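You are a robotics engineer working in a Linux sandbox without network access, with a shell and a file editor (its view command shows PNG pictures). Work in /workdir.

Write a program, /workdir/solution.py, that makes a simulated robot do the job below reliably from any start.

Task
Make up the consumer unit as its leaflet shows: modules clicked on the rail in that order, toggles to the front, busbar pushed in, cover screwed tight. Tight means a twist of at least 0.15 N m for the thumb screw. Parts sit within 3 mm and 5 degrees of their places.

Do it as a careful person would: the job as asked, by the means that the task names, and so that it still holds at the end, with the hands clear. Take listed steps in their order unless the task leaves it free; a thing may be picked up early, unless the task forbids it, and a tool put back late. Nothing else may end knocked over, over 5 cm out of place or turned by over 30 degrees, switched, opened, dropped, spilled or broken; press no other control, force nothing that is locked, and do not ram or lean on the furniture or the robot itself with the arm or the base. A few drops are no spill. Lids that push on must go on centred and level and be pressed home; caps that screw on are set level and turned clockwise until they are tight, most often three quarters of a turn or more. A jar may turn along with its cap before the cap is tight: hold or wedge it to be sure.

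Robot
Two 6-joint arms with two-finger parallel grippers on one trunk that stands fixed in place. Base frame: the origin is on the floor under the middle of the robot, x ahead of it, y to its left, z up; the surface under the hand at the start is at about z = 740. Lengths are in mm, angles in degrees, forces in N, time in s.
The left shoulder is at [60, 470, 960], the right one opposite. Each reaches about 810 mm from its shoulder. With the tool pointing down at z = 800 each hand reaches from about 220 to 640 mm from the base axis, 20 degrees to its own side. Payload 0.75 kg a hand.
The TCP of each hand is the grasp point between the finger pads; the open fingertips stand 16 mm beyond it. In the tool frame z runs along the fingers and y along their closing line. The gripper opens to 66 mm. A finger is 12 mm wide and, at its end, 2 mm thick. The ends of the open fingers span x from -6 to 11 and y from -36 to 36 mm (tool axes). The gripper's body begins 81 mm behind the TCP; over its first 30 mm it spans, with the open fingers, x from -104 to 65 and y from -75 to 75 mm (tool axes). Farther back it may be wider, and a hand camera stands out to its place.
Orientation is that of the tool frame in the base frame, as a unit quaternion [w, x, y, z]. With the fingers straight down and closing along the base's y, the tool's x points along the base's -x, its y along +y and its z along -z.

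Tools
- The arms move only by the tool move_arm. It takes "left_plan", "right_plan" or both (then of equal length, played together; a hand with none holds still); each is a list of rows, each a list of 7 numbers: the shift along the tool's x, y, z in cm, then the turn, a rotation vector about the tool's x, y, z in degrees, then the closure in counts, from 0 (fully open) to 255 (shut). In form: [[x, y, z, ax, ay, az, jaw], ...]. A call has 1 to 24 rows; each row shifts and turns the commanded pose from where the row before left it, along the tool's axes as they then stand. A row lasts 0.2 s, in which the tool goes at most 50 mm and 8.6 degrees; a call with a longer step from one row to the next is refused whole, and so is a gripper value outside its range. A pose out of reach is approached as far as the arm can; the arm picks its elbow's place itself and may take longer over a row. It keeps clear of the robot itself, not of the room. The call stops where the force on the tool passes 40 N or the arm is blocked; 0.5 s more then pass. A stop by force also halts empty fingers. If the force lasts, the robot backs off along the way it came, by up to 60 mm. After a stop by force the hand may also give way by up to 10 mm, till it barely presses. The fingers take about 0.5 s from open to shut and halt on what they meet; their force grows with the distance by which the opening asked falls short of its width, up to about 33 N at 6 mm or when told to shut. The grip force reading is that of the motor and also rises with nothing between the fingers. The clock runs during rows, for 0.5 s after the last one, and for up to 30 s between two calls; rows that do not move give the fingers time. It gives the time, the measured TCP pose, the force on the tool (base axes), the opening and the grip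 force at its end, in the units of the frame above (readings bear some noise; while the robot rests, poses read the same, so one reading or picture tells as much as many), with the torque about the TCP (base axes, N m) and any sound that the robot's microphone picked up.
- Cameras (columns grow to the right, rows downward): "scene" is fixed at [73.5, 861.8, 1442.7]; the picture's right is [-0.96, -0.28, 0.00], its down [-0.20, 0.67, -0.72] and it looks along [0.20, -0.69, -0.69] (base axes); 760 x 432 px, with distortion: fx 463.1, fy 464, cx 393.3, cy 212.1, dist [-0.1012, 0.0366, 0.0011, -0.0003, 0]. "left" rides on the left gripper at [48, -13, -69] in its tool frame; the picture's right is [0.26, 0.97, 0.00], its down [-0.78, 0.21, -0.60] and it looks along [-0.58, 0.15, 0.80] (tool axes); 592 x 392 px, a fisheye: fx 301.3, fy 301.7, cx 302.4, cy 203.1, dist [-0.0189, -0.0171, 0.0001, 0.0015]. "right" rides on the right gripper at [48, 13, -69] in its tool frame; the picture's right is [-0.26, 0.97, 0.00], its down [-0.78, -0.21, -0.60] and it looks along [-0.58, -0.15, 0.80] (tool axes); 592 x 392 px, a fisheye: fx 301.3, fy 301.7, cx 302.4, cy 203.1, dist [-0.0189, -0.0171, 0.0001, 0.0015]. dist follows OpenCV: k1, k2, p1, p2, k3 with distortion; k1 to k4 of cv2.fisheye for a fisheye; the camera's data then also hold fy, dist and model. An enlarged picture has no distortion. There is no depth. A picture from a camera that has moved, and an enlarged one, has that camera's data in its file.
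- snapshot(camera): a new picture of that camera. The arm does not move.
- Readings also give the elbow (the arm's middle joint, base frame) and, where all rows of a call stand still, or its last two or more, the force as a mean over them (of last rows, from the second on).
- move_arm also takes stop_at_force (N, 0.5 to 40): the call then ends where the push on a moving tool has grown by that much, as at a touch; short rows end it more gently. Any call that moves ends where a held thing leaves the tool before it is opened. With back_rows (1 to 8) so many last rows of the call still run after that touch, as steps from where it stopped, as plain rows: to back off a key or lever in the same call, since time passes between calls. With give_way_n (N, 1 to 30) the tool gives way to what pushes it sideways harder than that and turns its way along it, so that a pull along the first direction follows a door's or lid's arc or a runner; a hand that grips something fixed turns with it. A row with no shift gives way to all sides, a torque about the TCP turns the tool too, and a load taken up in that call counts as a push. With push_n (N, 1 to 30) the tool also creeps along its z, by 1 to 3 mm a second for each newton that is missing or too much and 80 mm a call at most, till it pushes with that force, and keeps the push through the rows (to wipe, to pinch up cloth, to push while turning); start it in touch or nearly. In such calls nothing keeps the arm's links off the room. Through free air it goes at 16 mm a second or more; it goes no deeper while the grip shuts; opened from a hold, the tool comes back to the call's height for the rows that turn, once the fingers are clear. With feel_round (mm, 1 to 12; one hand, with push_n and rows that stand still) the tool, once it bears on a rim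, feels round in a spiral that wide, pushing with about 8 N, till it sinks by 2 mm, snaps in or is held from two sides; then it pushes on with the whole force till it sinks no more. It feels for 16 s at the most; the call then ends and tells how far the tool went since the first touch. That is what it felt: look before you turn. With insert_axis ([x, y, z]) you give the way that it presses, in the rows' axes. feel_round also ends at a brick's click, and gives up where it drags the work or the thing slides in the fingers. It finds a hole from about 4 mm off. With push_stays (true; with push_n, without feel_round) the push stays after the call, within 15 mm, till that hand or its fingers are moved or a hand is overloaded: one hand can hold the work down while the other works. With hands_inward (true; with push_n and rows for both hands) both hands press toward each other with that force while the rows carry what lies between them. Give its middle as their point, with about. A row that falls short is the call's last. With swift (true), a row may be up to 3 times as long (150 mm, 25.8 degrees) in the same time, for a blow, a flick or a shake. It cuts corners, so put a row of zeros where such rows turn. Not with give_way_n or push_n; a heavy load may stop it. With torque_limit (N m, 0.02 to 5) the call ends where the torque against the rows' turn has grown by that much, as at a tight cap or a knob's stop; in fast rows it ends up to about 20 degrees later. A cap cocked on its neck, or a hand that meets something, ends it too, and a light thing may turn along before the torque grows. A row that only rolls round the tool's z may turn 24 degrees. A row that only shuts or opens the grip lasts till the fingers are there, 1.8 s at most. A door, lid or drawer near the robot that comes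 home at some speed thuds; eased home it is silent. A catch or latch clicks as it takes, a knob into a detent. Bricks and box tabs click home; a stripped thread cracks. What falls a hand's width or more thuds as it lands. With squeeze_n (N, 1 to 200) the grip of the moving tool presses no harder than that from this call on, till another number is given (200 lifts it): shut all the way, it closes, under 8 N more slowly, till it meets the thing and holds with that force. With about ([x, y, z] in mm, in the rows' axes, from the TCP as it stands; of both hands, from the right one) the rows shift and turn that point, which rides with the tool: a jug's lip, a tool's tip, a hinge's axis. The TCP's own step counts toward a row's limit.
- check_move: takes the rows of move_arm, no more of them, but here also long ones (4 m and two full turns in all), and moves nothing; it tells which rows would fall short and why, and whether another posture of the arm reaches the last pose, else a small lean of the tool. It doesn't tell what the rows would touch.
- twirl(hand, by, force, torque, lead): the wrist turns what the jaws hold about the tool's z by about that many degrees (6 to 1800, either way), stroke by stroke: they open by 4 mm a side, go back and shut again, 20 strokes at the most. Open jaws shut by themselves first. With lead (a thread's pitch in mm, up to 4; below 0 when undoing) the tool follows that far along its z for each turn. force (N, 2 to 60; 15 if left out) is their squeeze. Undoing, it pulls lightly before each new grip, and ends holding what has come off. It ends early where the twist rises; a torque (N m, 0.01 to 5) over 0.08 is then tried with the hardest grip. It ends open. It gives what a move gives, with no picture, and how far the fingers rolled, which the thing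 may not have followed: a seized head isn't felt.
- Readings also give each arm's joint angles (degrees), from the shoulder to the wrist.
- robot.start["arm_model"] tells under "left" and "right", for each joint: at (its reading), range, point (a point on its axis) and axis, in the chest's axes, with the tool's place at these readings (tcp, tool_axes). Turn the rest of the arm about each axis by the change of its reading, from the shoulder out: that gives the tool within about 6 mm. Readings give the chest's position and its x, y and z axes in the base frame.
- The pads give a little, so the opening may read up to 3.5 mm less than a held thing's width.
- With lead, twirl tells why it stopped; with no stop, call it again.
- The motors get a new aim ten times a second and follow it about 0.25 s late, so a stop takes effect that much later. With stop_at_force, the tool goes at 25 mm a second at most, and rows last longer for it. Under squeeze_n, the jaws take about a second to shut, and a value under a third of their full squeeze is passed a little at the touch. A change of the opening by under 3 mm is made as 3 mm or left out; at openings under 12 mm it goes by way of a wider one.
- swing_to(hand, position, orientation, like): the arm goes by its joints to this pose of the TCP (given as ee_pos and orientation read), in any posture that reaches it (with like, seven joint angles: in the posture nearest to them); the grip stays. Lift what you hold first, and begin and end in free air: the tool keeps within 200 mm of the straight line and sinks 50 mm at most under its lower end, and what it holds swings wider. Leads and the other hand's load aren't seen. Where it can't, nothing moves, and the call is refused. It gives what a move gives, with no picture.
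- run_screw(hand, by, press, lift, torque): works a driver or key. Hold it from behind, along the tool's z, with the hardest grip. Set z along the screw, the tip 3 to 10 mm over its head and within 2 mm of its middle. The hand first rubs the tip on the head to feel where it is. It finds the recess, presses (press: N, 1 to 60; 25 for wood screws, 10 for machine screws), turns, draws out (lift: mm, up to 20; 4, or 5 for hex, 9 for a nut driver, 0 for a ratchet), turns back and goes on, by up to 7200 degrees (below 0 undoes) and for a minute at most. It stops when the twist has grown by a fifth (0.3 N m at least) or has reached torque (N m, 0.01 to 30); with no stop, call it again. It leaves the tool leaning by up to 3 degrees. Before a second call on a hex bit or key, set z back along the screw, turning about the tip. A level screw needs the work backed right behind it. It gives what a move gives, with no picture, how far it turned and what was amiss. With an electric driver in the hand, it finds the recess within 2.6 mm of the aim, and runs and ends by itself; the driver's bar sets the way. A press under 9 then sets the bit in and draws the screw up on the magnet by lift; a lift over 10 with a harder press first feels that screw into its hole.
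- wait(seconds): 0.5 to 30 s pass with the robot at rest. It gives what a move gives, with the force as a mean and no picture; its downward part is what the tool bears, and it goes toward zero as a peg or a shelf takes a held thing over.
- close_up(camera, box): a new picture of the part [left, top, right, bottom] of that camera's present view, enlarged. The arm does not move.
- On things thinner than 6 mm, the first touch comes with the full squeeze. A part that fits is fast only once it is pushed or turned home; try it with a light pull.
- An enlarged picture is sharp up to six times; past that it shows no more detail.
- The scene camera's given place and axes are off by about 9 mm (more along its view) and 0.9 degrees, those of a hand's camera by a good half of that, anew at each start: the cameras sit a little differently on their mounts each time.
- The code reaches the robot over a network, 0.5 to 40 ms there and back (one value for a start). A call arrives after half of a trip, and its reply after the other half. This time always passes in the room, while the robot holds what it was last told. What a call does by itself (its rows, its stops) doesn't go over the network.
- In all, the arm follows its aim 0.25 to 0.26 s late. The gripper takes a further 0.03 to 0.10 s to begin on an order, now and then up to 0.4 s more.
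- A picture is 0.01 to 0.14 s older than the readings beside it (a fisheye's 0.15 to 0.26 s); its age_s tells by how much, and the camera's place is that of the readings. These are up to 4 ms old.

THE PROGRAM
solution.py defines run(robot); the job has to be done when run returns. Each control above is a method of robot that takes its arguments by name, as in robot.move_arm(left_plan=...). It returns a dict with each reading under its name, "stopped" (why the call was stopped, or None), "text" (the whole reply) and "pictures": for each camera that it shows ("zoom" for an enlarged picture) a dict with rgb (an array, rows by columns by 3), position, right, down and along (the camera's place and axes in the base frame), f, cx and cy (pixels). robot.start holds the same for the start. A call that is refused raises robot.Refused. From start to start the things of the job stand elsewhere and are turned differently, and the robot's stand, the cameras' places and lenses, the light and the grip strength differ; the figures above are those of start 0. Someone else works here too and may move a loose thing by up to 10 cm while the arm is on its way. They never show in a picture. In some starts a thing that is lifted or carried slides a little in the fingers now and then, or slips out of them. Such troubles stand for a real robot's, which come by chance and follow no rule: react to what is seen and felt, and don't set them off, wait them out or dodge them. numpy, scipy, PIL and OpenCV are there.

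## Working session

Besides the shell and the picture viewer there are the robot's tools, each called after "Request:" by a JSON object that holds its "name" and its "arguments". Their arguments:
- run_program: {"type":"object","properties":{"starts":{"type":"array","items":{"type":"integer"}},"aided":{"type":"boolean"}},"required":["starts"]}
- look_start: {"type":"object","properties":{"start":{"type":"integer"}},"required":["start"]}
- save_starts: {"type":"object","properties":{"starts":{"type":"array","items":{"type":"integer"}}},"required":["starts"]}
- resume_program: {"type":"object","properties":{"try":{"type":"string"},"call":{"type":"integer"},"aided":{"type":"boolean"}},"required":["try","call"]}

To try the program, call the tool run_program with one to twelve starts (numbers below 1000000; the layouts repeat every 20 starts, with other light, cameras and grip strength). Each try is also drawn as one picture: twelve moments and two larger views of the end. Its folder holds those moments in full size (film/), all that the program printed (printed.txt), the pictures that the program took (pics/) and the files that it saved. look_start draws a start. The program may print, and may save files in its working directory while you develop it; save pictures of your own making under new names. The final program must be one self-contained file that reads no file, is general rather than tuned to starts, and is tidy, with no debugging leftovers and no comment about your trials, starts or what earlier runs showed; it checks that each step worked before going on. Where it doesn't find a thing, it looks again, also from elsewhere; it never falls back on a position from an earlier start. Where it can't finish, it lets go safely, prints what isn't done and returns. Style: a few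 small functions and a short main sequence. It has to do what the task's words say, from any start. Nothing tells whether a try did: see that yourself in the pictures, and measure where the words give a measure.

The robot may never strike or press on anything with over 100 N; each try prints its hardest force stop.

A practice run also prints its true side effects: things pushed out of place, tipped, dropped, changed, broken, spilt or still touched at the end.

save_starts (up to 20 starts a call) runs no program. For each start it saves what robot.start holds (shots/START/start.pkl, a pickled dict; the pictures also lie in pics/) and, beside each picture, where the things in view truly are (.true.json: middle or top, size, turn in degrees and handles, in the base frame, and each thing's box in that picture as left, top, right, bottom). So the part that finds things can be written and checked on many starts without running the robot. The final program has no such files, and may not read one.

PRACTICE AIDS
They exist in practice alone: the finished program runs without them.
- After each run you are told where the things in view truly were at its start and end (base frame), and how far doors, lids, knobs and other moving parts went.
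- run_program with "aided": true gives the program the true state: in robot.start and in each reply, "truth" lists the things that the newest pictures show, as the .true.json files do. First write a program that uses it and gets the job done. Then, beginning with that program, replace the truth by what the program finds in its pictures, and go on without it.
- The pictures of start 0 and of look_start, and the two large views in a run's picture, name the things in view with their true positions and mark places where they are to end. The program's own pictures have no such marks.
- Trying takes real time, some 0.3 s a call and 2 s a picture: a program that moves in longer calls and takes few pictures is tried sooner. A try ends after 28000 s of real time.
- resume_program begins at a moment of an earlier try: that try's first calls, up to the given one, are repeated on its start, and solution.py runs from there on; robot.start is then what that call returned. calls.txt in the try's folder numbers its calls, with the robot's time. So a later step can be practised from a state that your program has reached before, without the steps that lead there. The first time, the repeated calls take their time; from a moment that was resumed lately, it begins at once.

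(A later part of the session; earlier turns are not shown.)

```bash
cd /workdir; cat src/plan.py src/job.py
```

```text
from detect import *


# ---------------------------------------------------------------- planning grasps and regrasps

CARRY, HOVER, REGRASP = 102, 90, 10         # heights over the board for loads and fingertips; the cost of a regrasp


class Relief:
    """The heights of all that stands on the bench, widened by a margin."""
    CELL, ORIGIN = 2.0, np.array([0, -800])

    def __init__(self, board, things):
        self.level = board.pose[2, 3]
        xy = np.stack(np.meshgrid(np.arange(450), np.arange(900)), -1) * self.CELL + self.ORIGIN
        behind = (xy - board.pose[:2, 3]) @ board.pose[:2, 1] - 185
        self.heights = np.float32(self.level - BOARD_HEIGHT + 1.4 * behind.clip(0))      # the table and the leaflet
        self.heights[xy[..., 0] < STAND_X] = self.level + 90                            # the robot's stand
        for thing in board, *things:
            for low, high in *thing.shape.boxes, thing.corners[[0, -1]] * [1, 1, 0.05]:
                P, mask = apply(thing.pose, box_corners(low, high)), np.zeros(self.heights.shape, np.uint8)
                cv2.fillConvexPoly(mask, cv2.convexHull(np.int32(np.round((P[:, :2] - self.ORIGIN) / self.CELL))), 1)
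                mask, up = mask > 0, thing.pose[2, :3]
                to_faces = np.where(up > 0, high, low) - apply(inv(thing.pose), np.insert(xy[mask], 2, 0, axis=1))
                top = (to_faces[:, np.abs(up) > 0.1] / up[np.abs(up) > 0.1]).min(1)
                self.heights[mask] = np.maximum(self.heights[mask], top)
        self.maps = np.array([cv2.dilate(self.heights, np.ones((n, n))) for n in (3, 9)])

    def under(self, P, wide=False):
        ij = np.int32((P[..., :2] - self.ORIGIN) / self.CELL + 0.5).clip(0, np.array(self.heights.shape[::-1]) - 1)
        return self.maps[np.int8(wide), ij[..., 1], ij[..., 0]]


def backed_off(T, floor):
    """Tool poses drawn back along the fingers till their tips are above the floor."""
    T, fall = T.copy(), np.maximum(-T[..., 2, 2], 0.6)
    T[..., :3, 3] -= T[..., :3, 2] * np.maximum((floor - T[..., 2, 3]) / fall + 16.4, 30)[..., None]
    return T


def grasp_costs(arm, thing, G, opening, poses, relief, fingers=True):
    """How awkward the grasp G is with the thing at each of the poses; infinite where it can't be made.
    Without fingers, only the rest of the hand has to keep clear."""
    T, cost = poses @ G, np.full(len(poses), np.inf)
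    which = np.flatnonzero(T[:, 2, 2] < -0.35)
    lifted = T[which]
    lifted[:, 2, 3] += relief.level + CARRY - apply(poses[which], thing.corners)[..., 2].min(1)
    q = np.array([arm.postures(P) for P in (T[which], lifted, backed_off(T[which], relief.level + HOVER))])
    q, which = q[:, np.isfinite(q).all((0, 2))], which[np.isfinite(q).all((0, 2))]
    points = hand_points(opening)[fingers | (hand_points(opening)[:, 2] < -30)]
    P, need = apply(T[which], points), np.interp(points[:, 2], [-81, 0], [10, 1.5])
    strain = np.maximum.reduce([36 - q[..., 2], 25 - q[..., 4], np.abs(q[..., 3]) - 70, np.abs(q[..., 5]) - 155, 0 * q[..., 0]])
    awkward = np.polyval([1 / 15, 1 / 5, 0], strain.max(0).clip(0, 16)) + np.abs(q[0, :, 3::2]).sum(1) / 500
    awkward += 1.5 * (P[..., 2] - relief.under(P, wide=True) < need).any(1) + 40 * (T[which, 2, 2] + 0.56).clip(0)
    cost[which] = np.where((P[..., 2] - relief.under(P, points[:, 2] < -60) < need).any(1), np.inf, awkward)
    return cost


def free_places(thing, board, relief):
    """Poses in which the thing can be put down on the board or just beside it, and how cramped each is."""
    grid = np.array([board.pose @ shift(x, y) for x in range(-400, 521, 20) for y in range(-133, 140, 10)])
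    grid[:, 2, 3] = relief.under(grid[:, :3, 3])
    grid = grid[grid[:, 2, 3] < relief.level + 1]
    places, costs = [], []
    for rest, cost in [*zip(thing.rests, (0, 2, 2)), *((stand, 60) for stand in thing.stands)]:
        low, high = apply(rest, thing.corners).min(0), apply(rest, thing.corners).max(0)
        middle, half = (low + high) / 2 * [1, 1, 0], (high - low) / 2 + 3
        foot = np.array(list(product(*(np.linspace(-h, h, int(h / 6) + 2) for h in half[:2]), [0])))
        for yaw in range(0, 360, 30):
            P = apply(grid @ turn(z=yaw), foot)
            flat = (np.abs(relief.under(P) - P[..., 2]) < 1).all(1)
            P = P[flat]
            places.append(grid[flat] @ turn(z=yaw) @ shift(*-middle) @ rest)
            cramp = 1.5 * (relief.under(P, wide=True) > P[..., 2] + 1).any(1) + 3 * (P[..., 0] < STAND_X + 25).any(1)
            costs.append(cramp + 2 * (P[:, 0, 2] < relief.level - 1) + cost)
    return np.concatenate(places), np.concatenate(costs)


def plan_grasp(arms, thing, goal, board, relief):
    """The best next grasp toward having the thing in the first arm's hand, fit to go to the goal; with no
    goal, toward having it elsewhere. Gives the arm, the grasp and, unless that is the last one, places to
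    put it down with their costs. Gives None where there is no way."""
    ways = list(product(arms, thing.grasps))

    def costs(poses):
        return np.array([grasp_costs(arm, thing, g.pose, g.opening, poses, relief) + g.cost for arm, g in ways])

    def last_cost(arm, g):
        if arm is not arms[0] or not g.final:
            return np.inf
        return 0 if goal is None else grasp_costs(arm, thing, g.pose, g.opening, goal @ thing.twins, relief, False).min()

    now, last = costs(thing.pose @ thing.twins), np.array([last_cost(*way) for way in ways])
    worn = np.array([4 * thing.uses[arm.hand, g.pose.tobytes()] for arm, g in ways])
    here, onward = now.min(1) + worn, np.full(len(ways), np.inf)
    direct = onward if goal is None else last
    if REGRASP < (here + direct).min() and here.min() < np.inf:
        places, cramp = free_places(thing, board, relief)
        there = costs(shift(z=-0.7) @ places) + (worn * np.isinf(last))[:, None]
        for _ in range(3):
            worth = (there + np.minimum(last, onward)[:, None]).min(0) + cramp + REGRASP
            onward = (there + worth).min(1, initial=np.inf)
    total = here + np.minimum(direct, onward)
    best = total.argmin()
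    if np.isinf(total[best]):
        return None
    thing.pose = thing.pose @ thing.twins[now[best].argmin()]
    return *ways[best], None if direct[best] <= onward[best] else (places, worth)
from bench import *


# ---------------------------------------------------------------- handling

WIDE = [110, 0, 490, 330]       # the part of a hand camera's view that shows the load and what is under it


class Seat:
    """A place for an arm's load, fixed to the unit or the board. Offsets are in the base's axes."""

    def __init__(self, bench, arm, base, place):
        self.bench, self.arm, self.base, self.place = bench, arm, base, place

    def tool(self, x=0.0, y=0.0, z=0.0):
        return self.base.pose @ shift(x, y, z) @ self.place @ inv(self.arm.grasp)

    def off(self):
        return gap(self.place, inv(self.base.pose) @ self.arm.pose @ self.arm.grasp)

    def look(self, spread=3):
        """Finds the load and the unit afresh."""
        arm, size = self.arm, self.arm.load.size
        view = arm.picture([0, 0, 592, 392] if size > 100 else WIDE)
        near = view if size > 30 else arm.look(apply(arm.pose @ arm.grasp, arm.load.corners))
        self.bench.check_load(arm, near, (1.5, 0.5, 1.5, 2 if size > 100 else 0.5, 1.5 if size > 30 else 3, 1))
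        self.bench.refind(view, self.base, (spread, spread, 1.5, 0.3, 0.3, spread / 3))
        dbg.log(' off', self.off())  # dev

    def approach(self, *offsets):
        """Brings the load over the seat and nearer, offset by offset, with a look at each."""
        self.arm.travel(self.tool(*offsets[0]), self.bench.level + CARRY)
        self.look(6)
        for offset in offsets[1:]:
            self.arm.go(self.tool(*offset), step=np.clip(offset[2] / 2, 3, 20))
            self.look()

    def bear(self, force, *offsets):
        """Takes the load through the offsets as far as it goes, bearing down with about that force. Gives its height."""
        self.arm.go(*[self.tool(*offset) for offset in offsets], step=2, force=[0, 0, -force])
        dbg.log(' bear', force, np.array(offsets[-1]), self.off(), self.arm.reading('wrist_force'), self.arm.sounds, self.arm.reply['t'])  # dev
        return self.off()[2]

    def press(self, force, x, y, slant=0.0):
        """Presses the load down where it is, toward an offset and with a slant toward the right."""
        self.arm.press(self.tool(x, y, self.off()[2]), self.base.pose[:3, :3] @ [slant, 0, -1] * force)
        dbg.log(' press', force, self.off(), self.arm.reading('wrist_force'), self.arm.sounds)  # dev

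    def set_down(self):
        """Lets the load down from just over the seat till it bears."""
        for z in 0, -3, -6, -9:
            if self.bear(3, (0, 0, z)) > z:
                return


def take(bench, arm, thing, grasp):
    """Looks at the thing afresh, grips it, lifts it and sees how it sits in the fingers."""
    bench.use(arm)
    floor, arm.span, arm.opening = bench.level + HOVER, grasp.span, grasp.opening
    thing.uses[arm.hand, grasp.pose.tobytes()] += 1
    arm.grip(grasp.opening, at_once=False)
    hover = arm.raised(backed_off(thing.pose @ grasp.pose, floor), floor)
    aside = arm.raised(hover @ shift(np.clip(apply(inv(grasp.pose), thing.corners)[:, 0].max() - 35, 0, 45)), floor)
    arm.travel(hover if np.isnan(arm.postures(aside)).any() else aside, floor + 10)
    tilt = 0.4 if np.abs(thing.pose[2, :3]).max() > 0.998 else 3
    spread = 6, 6, 1 + tilt, tilt, tilt, 3 if thing.size > 30 else 6
    bench.refind(arm.look(apply(thing.pose, thing.corners), 25), thing, spread, thing.echoes)
    T = thing.pose @ grasp.pose
    arm.go(arm.withdrawn(drawn_up(T, 30), floor), drawn_up(T, 26), step=20)
    for _ in range(3):
        bench.refine(arm, thing)
        T = thing.pose @ grasp.pose
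        arm.go(drawn_up(T, 20), drawn_up(T, 5), step=8)
        arm.settle(T, 1.3, 4)
        dbg.log('  settled', gap(T, arm.pose))  # dev
        arm.grip(0)
        if -3.5 < arm.width - grasp.span < 2.5:
            break
        dbg.log('  MISS', arm.width)  # dev
        arm.grip(max(grasp.opening, arm.width + 6))
        arm.go(drawn_up(T, 26), step=10)
        arm.grip(grasp.opening)
    else:
        raise Trouble(f'the fingers missed the {thing.name} part')
    miss = gap(np.eye(4), inv(T) @ arm.pose) * [1, 0, 1, 0, 1, 0]       # the pads centre and align what they grip
    arm.load, arm.grasp = thing, inv(grasp.pose @ nudge(np.eye(4), miss))
    arm.go(arm.raised(T, bench.level + CARRY), step=20)
    bench.check_load(arm, arm.look(apply(arm.pose @ arm.grasp, thing.corners)), (3, 0.7, 3, 4 if thing.size > 100 else 0.7, 3, 1))
    dbg.log('  grip vs plan', gap(grasp.pose, inv(arm.grasp)))  # dev


def let_go(bench, arm, opening=None):
    """Lets up, opens the fingers and draws them up."""
    arm.let_up()
    if arm.load:
        arm.load.pose = arm.load.let_go_at = arm.pose @ arm.grasp
        arm.load = None
    arm.grip(max(opening or arm.opening, arm.width + 6 * (arm.jaw == 255)))
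    rise = np.clip(bench.level + 220 - arm.pose[2, 3], 0, 30)
    arm.go(arm.withdrawn(drawn_up(arm.pose, rise), bench.level + HOVER), step=20)


def put_down(bench, arm, places=None, costs=None):
    """Sets the load down at the best of the places that its present grasp allows."""
    thing, relief = arm.load, bench.relief(arm.load)
    places, costs = free_places(thing, bench.board, relief) if places is None else (places, costs)
    costs = costs + grasp_costs(arm, thing, inv(arm.grasp), arm.opening, shift(z=3) @ places, relief)
    costs = costs + sum(6 * (norm(places[:, :3, 3] - point, axis=1) < 80) for point in bench.shunned)
    if np.isinf(costs.min(initial=np.inf)):
        raise Trouble(f'there is no room to put the {thing.name} part down')
    seat = Seat(bench, arm, bench.board, inv(bench.board.pose) @ places[costs.argmin()])
    dbg.log(' put down', dbg.pv(seat.place), costs.min())  # dev
    bench.shunned.append(places[costs.argmin(), :3, 3])
    arm.travel(seat.tool(z=16), bench.level + CARRY)
    arm.go(seat.tool(z=8), step=4)
    seat.set_down()
    let_go(bench, arm)
    bench.shunned.pop()
    thing.pose = rested(thing, thing.pose, bench.board)


def make_room(bench, thing, goal):
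    """Moves away a loose neighbour that keeps the hands from a thing."""
    def helps(gone):
        return plan_grasp(bench.arms, thing, goal, bench.board, Relief(bench.board, [t for t in bench.things(thing) if t not in gone]))

    middle = apply(thing.pose, thing.middle)
    apart = {other: norm(apply(other.pose, other.shape.P) - middle, axis=1).min() for other in bench.things(thing)[1:]}
    near = [other for other in apart if apart[other] < 170]
    for other in sorted(near if helps(near) else [], key=lambda other: (not helps([other]), apart[other])):
        plan = plan_grasp(bench.arms, other, None, bench.board, bench.relief(other))
        if plan:
            arm, grasp, (places, costs) = plan
            dbg.log('ROOM', other.name, arm.hand, dbg.pv(other.pose), 'tool z', (other.pose @ grasp.pose)[:3, 2], grasp[1:])  # dev
            take(bench, arm, other, grasp)
            return put_down(bench, arm, places, costs + (230 - norm(places[:, :3, 3] - middle, axis=1)).clip(0) / 5)
    raise Trouble(f'no way to grip the {thing.name} part was found')


def fetch(bench, name, place):
    """Gets a thing into the left hand, gripped so that it can go to a place in the unit; gives that seat."""
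    left, thing = bench.left, bench.left.load or bench.pick(name)
    for _ in range(8):
        goal, relief = bench.unit.pose @ place, bench.relief(thing)
        if left.load:
            costs = grasp_costs(left, thing, inv(left.grasp), left.opening, goal @ thing.twins, relief, False)
            ahead = apply(place @ thing.twins @ inv(left.grasp), [(0, 0, 85)])[:, 0, :2]      # for the camera's sake, over the unit
            costs += norm((np.abs(ahead) - [125, 95]).clip(0), axis=1) / 5
            return Seat(bench, left, bench.unit, place @ thing.twins[costs.argmin()])
        plan, bench.last_grasp = plan_grasp(bench.arms, thing, goal, bench.board, relief), False
        if not plan:
            make_room(bench, thing, goal)
            continue
        arm, grasp, onward = plan
        dbg.log('TAKE', thing.name, arm.hand, dbg.pv(thing.pose), 'tool z', (thing.pose @ grasp.pose)[:3, 2], grasp[1:], 't', bench.working.reply['t'])  # dev
        take(bench, arm, thing, grasp)
        if onward:
            put_down(bench, arm, *onward)
        bench.last_grasp = not onward
    raise Trouble(f'the {name} part could not be brought into the left hand')


# ---------------------------------------------------------------- the steps

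MODULES = [('red', -81), ('black', -45), ('blue', -18), ('yellow', 0), ('blue', 18),
           ('green', 36), ('yellow', 54), ('green', 72), ('blank', 90)]
BUSBAR_X, BUSBAR_Y = 18, -33


def rub_in(seat, upper, lower):
    """Brings a module down a little behind its seat, clear of the ribs, at the upper and then at the lower sideways
    offset; works it to and fro till its feet drop over the rail, and presses it till it clicks."""
    arm, rail = seat.arm, seat.bench.rail
    arm.go(seat.tool(upper, 2.2, 25), step=3)
    arm.go(seat.tool(upper, 2.2, 12), step=4)
    seat.look()
    seat.bear(3, (lower, 2.2, 10), (lower, 2.2, 2))
    for lead in 2, 3.5, 5, 3:
        _, y, z = seat.off()[:3]
        if not arm.clicked and (3 if abs(y - rail) < 0.7 else 2) < z < 9:
            seat.bear(3, (lower, rail + lead * np.sign(rail - y), 2))
    for force in range(8, 25, 4):
        if not arm.clicked and seat.off()[2] < 9:
            seat.press(force, lower, rail, -0.15)


def click_on(bench, name, x):
    """Clicks a module on the rail, guided by its left neighbour or, for the first, by the rail's end stop."""
    seat = fetch(bench, name, shift(x, RAIL_Y, SEAT_Z))
    arm = seat.arm
    seat.approach((5, 0, 88), (4, 2, 28))
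    arm.sounds = ''
    try:
        for aim in -1.5, -2.8, -0.5, -1.5:
            rub_in(seat, *((0.5, aim + 1) if x == MODULES[0][1] else (aim, aim)))
            if arm.clicked:
                break
            arm.go(seat.tool(*seat.off()[:2], 28), step=6)
            seat.look()
    except Trouble:
        if not arm.clicked:
            raise
    if not arm.clicked:
        raise Trouble(f'the {name} module did not click')
    bench.rail = (bench.rail + np.clip(seat.off()[1], -2.5, 1)) / 2
    bench.fitted(arm.load, seat.place)
    let_go(bench, arm)


def lay_busbar(bench, aside):
    """Lays the busbar on the ribs, with its teeth before the modules' terminals."""
    seat = fetch(bench, 'busbar', shift(BUSBAR_X + aside, -52, RIB_TOP))
    seat.approach((0, 0, 72), (0, 0, 34), (0, 0, 13))
    for within in np.linspace(1.1, 1.9, 5):
        seat.arm.settle(seat.tool(z=6), 0.8, 5)
        seat.bear(2, (0, 0, 0))
        seat.look()
        if (np.abs(seat.off()) < [within, 4, 5, 5, 3, 2]).all():
            return let_go(bench, seat.arm, 21)
        seat.arm.go(seat.tool(z=14), step=6)
    raise Trouble('the busbar would not lie straight')


def push_busbar(bench):
    """Lays the busbar on the ribs and pushes it in with the fingertips, working it sideways where its teeth catch."""
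    arm, unit, bar, aside = bench.left, bench.unit, bench.pick('busbar'), 0.0
    home = shift(BUSBAR_X, BUSBAR_Y, RIB_TOP)

    def off():
        return gap(home, inv(unit.pose) @ bar.pose)

    def ready():
        return (np.abs(off() + [0, 12, 0, 0, 0, 0]) < [2.7 if off()[1] < -13 else 7, 16, 7, 10, 5, 5]).all()

    def tips(y, z=36, x=0.0):
        return unit.pose @ shift(BUSBAR_X + x, BUSBAR_Y + y - 7, z) @ down((0, 0, 0), -90, -15) @ shift(-7.35, 0, -16.4)

    def look(echoes=()):
        view = arm.picture(WIDE)
        bench.refind(view, unit, (3, 3, 1.5, 0.3, 0.3, 1))
        bench.refind(view, bar, (4, 4, 1, 1, 1, 2), echoes)
        dbg.log(' bar', off())  # dev

    def push(force, y, x=0.0):
        """Pushes the bar toward y; it is taken to be where the fingertips get to."""
        arm.go(tips(y, x=x), step=2, force=force * unit.pose[:3, 1])
        reached = gap(tips(0), arm.pose)[:3] @ unit.pose[:3, 1]
        bar.pose = unit.pose @ shift(off()[0], min(max(reached, off()[1]), 0)) @ home
        dbg.log(' push', force, y, x, 'reached %.1f' % reached, arm.reading('wrist_force'))  # dev

    for _ in range(4):
        if arm.load or not ready():
            lay_busbar(bench, aside)
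        bench.use(arm)
        arm.grip(44, at_once=False)
        arm.travel(tips(-28, 70), bench.level + HOVER)
        look(bar.echoes if off()[1] < -13 else ())      # once its teeth are hidden, a fit off by one would look as good
        if ready():
            break
        aside = np.clip(aside - 0.6 * off()[0], -2, 2)
    for force, within in (8, 1.8), (14, 2.2), (20, 2.6):
        if not ready():
            break
        side = -np.sign(off()[0])
        arm.go(tips(off()[1] - 8, 42), step=8)
        arm.settle(tips(off()[1] - 5), 1.5, 4)
        push(2, -4)
        for wag in 9, -9:
            if off()[1] < -8:
                push(5, -6, wag * side)
        push(force, min(0, off()[1] + 6))
        arm.go(tips(off()[1] - 12, 38), tips(-28, 70), step=10)
        look()
        if (np.abs(off()) < [4, within, 3.5, 6, 4, 3]).all():
            return bench.fitted(bar, home)
    raise Trouble('the busbar did not go in')


def put_cover_on(bench):
    """Lowers the cover, held by one handle, over the modules' noses onto the unit's walls."""
    seat = fetch(bench, 'cover', shift(z=WALL_TOP))
    arm, thing = seat.arm, seat.arm.load
    seat.approach((0, 0, 85), (0, 0, 50), (0, 0, 32))
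    for wag in 4, 6, 8, 4, 6, 8:
        arm.settle(seat.tool(z=24), 1.0, 4)
        seat.look()
        arm.settle(seat.tool(z=22), 1.0, 4)
        seat.bear(0, (0, 0, 12))
        for x, y in (0, -wag), (0, wag), (-wag, 0), (wag, 0):
            if seat.off()[2] > 14:
                seat.bear(0, (x, y, 12), (0, 0, 12))
        seat.bear(0, (0, 0, 6))
        seat.look()
        if seat.off()[2] < 11:
            break
        arm.go(seat.tool(*seat.off()[:2], 32), step=6)
        seat.look()
    else:
        raise Trouble('the cover would not go down')
    arm.settle(seat.tool(z=4), 1.0, 3)
    seat.bear(2, (0, 0, -2))
    let_go(bench, arm, 18)
    thing.pose = bench.unit.pose @ seat.place
    bench.refind(arm.picture([0, 0, 592, 392]), thing, (3, 3, 3, 1, 1, 1))
    off = gap(seat.place, inv(bench.unit.pose) @ thing.pose)
    dbg.log(' cover', off)  # dev
    if (np.abs(off) > [6, 6, 9, 4, 4, 3]).any():
        raise Trouble('the cover does not sit right')
    bench.unit.shape, bench.unit.pose = bench.unit.shape.solids(), levelled(thing.pose, bench.level)
    bench.fitted(thing, seat.place)


def over_post(bench, at, yaw, z):
    """The left hand pointing down with its fingertips z over the cover; yaw counts from the middle of its roll."""
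    bearing = np.degrees(np.arctan2(*(at - bench.left.chain.points[0])[1::-1]))
    return down([*at[:2], bench.unit.pose[2, 3] + WALL_TOP + COVER_TOP + z], bearing + yaw) @ shift(z=-16.4)


def find_post(bench, x):
    """Looks down through the cover's hole at x and notes where the post under it has its bore."""
    arm, unit, hole = bench.left, bench.unit, shift(x, POST_Y, WALL_TOP + COVER_TOP)
    bench.use(arm)
    arm.grip(44, at_once=False)
    arm.travel(over_post(bench, (unit.pose @ hole)[:3, 3], 0, 50) @ shift(-25), bench.level + HOVER + 10)
    bench.refind(arm.picture(WIDE), unit, (3, 3, 1.5, 0.3, 0.3, 1))
    view = arm.look([(unit.pose @ hole)[:3, 3]])
    bench.posts[x] = [x, POST_Y] + bore_offset(view, unit.pose @ hole)
    dbg.log(' bore', *bore_offset.note, dbg.show(view, [(unit.shape, unit.pose)], 'bore'))  # dev


def stand_screw(bench, x):
    """Stands a screw in the post at x. That it is in the bore shows by how far it sinks below the cover's top;
    before each further try, that top is felt for."""
    if not bench.left.load:
        find_post(bench, x)
    seat = fetch(bench, 'screw', shift(*bench.posts[x], POST_TOP - 3))
    arm, top = seat.arm, 6.5
    seat.approach((0, 0, 43), (0, 0, 19))
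    for aim in (0, 0), (0, 0), (0, 1.6), (-1.6, 0), (0, -1.6), (1.6, 0):
        arm.go(seat.tool(*aim, 12), step=4)
        arm.settle(seat.tool(*aim, top + 4), 0.7, 6)
        dbg.log(' settled', seat.off())  # dev
        sunk = top - seat.bear(2, (*aim, top - 7))
        if 3.4 < sunk < 4.6:
            sunk = top - seat.bear(2, (*seat.off()[:2], top - 8))
        dbg.log(' sunk %.1f' % sunk)  # dev
        if sunk > 4.5:
            return let_go(bench, arm, 32)
        arm.go(seat.tool(*seat.off()[:2], 13), seat.tool(0, 11, 11), step=4)
        top = np.clip(seat.bear(1, (0, 11, 3.5)), 4.5, 8.5)
        arm.go(seat.tool(0, 11, 19), seat.tool(0, 0, 19), step=6)
        seat.look()
    raise Trouble('the screw did not go into its post')


def turn_screw(bench, knob, x, strokes):
    """Turns the screw in the post at x down, stroke by stroke, with a grip that slips before the thread
    would strip. Tells whether it is tight, by the twist of the last two strokes."""
    arm, unit = bench.left, bench.unit

    def tool(yaw, z=6.5):
        return over_post(bench, knob.pose[:3, 3], yaw, z)

    def look():
        bench.refind(arm.picture(WIDE), unit, (3, 3, 1.5, 0.3, 0.3, 1))
        knob.pose = unit.pose @ shift(x, POST_Y, POST_TOP - 5)
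        bench.refind(arm.look(apply(knob.pose, knob.corners)), knob, (1, 1, 3, 1, 1, 1))
        dbg.log(' knob', dbg.pv(inv(unit.pose) @ knob.pose))  # dev
        if not stands_in(bench, knob, x):
            raise Trouble('the screw does not stand in its post')
        return (inv(unit.pose) @ knob.pose)[2, 3]

    bench.use(arm)
    arm.opening = 34
    arm.grip(34, at_once=False)
    arm.travel(tool(0, 42), bench.level + HOVER + 10)
    look()
    arm.go(tool(0), step=8)
    twist = 0
    for _ in range(strokes):
        arm.roll(arm.q[5] + arm.lead[5] - 105)
        arm.settle(tool(105), 1.8, 2)
        arm.let_up()
        arm.grip(0)
        if abs(arm.width - 22) > 3:
            raise Trouble('the fingers missed the screw')
        before, twist = twist, arm.roll(205, torque_limit=0.2)
        dbg.log(' stroke %.3f' % twist, arm.q[5].round(), arm.width, arm.reply['stopped'], arm.sounds)  # dev
        if twist > 0.1 or arm.reply['stopped']:
            twist = np.mean([arm.roll(8) for _ in range(5)][1:])
            dbg.log('  twist %.3f' % twist)  # dev
        arm.let_up()
        arm.grip(34)
        tight = twist > 0.15 and before + twist > 2 * 0.19
        if tight:
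            break
    arm.go(tool(np.clip(arm.q[5], -105, 105), 42), step=15)
    return tight and look() < POST_TOP - 6


def stands_in(bench, knob, x):
    return knob.pose[2, 2] > 0.98 and norm(apply(inv(bench.unit.pose), knob.pose[:3, 3]) - [x, POST_Y, POST_TOP - 5]) < 7


def start_screw(bench, x):
    """Stands a screw in the post at x and turns it till its thread holds it."""
    knob = bench.left.load or bench.pick('screw')
    if bench.left.load or not stands_in(bench, knob, x):
        stand_screw(bench, x)
    turn_screw(bench, knob, x, 2)
    bench.loose.remove(knob)
    bench.screws[x] = knob


def tighten_screw(bench, x):
    if not turn_screw(bench, bench.screws[x], x, 16):
        raise Trouble('the screw did not get tight')


# ---------------------------------------------------------------- the job

def recover(bench, afresh):
    """Draws the working hand back. A load is put down unless it can be kept for another try. What is missing is
    sought round where it was; where that fails or a fresh start is called for, all things are found again."""
    arm = bench.working or bench.left
    arm.let_up()
    if arm.load and arm.width < arm.span - 5:
        arm.load.lost = True
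    if not arm.load or arm.load.lost:
        let_go(bench, arm)
    else:
        arm.go(arm.raised(shift(z=10) @ arm.pose, bench.level + CARRY), step=10)
        if bench.last_grasp and not bench.unit.lost and (not afresh or arm.load.stands):
            return
        put_down(bench, arm)
    if bench.missing() and not (afresh or bench.unit.lost):
        bench.look_round(arm)
    if afresh or bench.missing():
        bench.survey()


def attempt(bench, step, *arguments):
    """Does a step; after trouble, tidies up and tries it again."""
    for tries in range(9):
        try:
            if tries:
                recover(bench, afresh=tries % 2 == 0)
            return step(bench, *arguments)
        except (Trouble, bench.left.robot.Refused) as trouble:
            print(f'Trouble: {trouble}.')
            dbg.log('TROUBLE', trouble, bench.working.reply['t'])  # dev
    raise Trouble('there was too much trouble')


def clear_away(bench):
    """Puts down what is still held and takes both hands out of the way."""
    for arm, pose in (bench.right, bench.PARKED['right']), (bench.left, down((330, 60, 1060), 0)):
        try:
            if arm.load:
                put_down(bench, arm)
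            arm.travel(pose, 880)
        except (Trouble, arm.robot.Refused) as trouble:
            print(f'Trouble: {trouble}.')


def plan_of_work():
    return [('find the parts', Bench.survey),
            *[(f'click the {name} module on', click_on, name, x) for name, x in MODULES],
            ('push the busbar in', push_busbar), ('put the cover on', put_cover_on),
            ('start the right screw', start_screw, POST_X), ('start the left screw', start_screw, -POST_X),
            ('tighten the left screw', tighten_screw, -POST_X), ('tighten the right screw', tighten_screw, POST_X)]


def run(robot):
    bench = Bench(robot, [cover(), *(module(name) for name, _ in MODULES), busbar(), screw(), screw()])
    work = plan_of_work()
    try:
        while work:
            attempt(bench, *work[0][1:])
            work.pop(0)
    except Trouble:
        print('Not done:', '; '.join(what for what, *_ in work) + '.')
    clear_away(bench)
```

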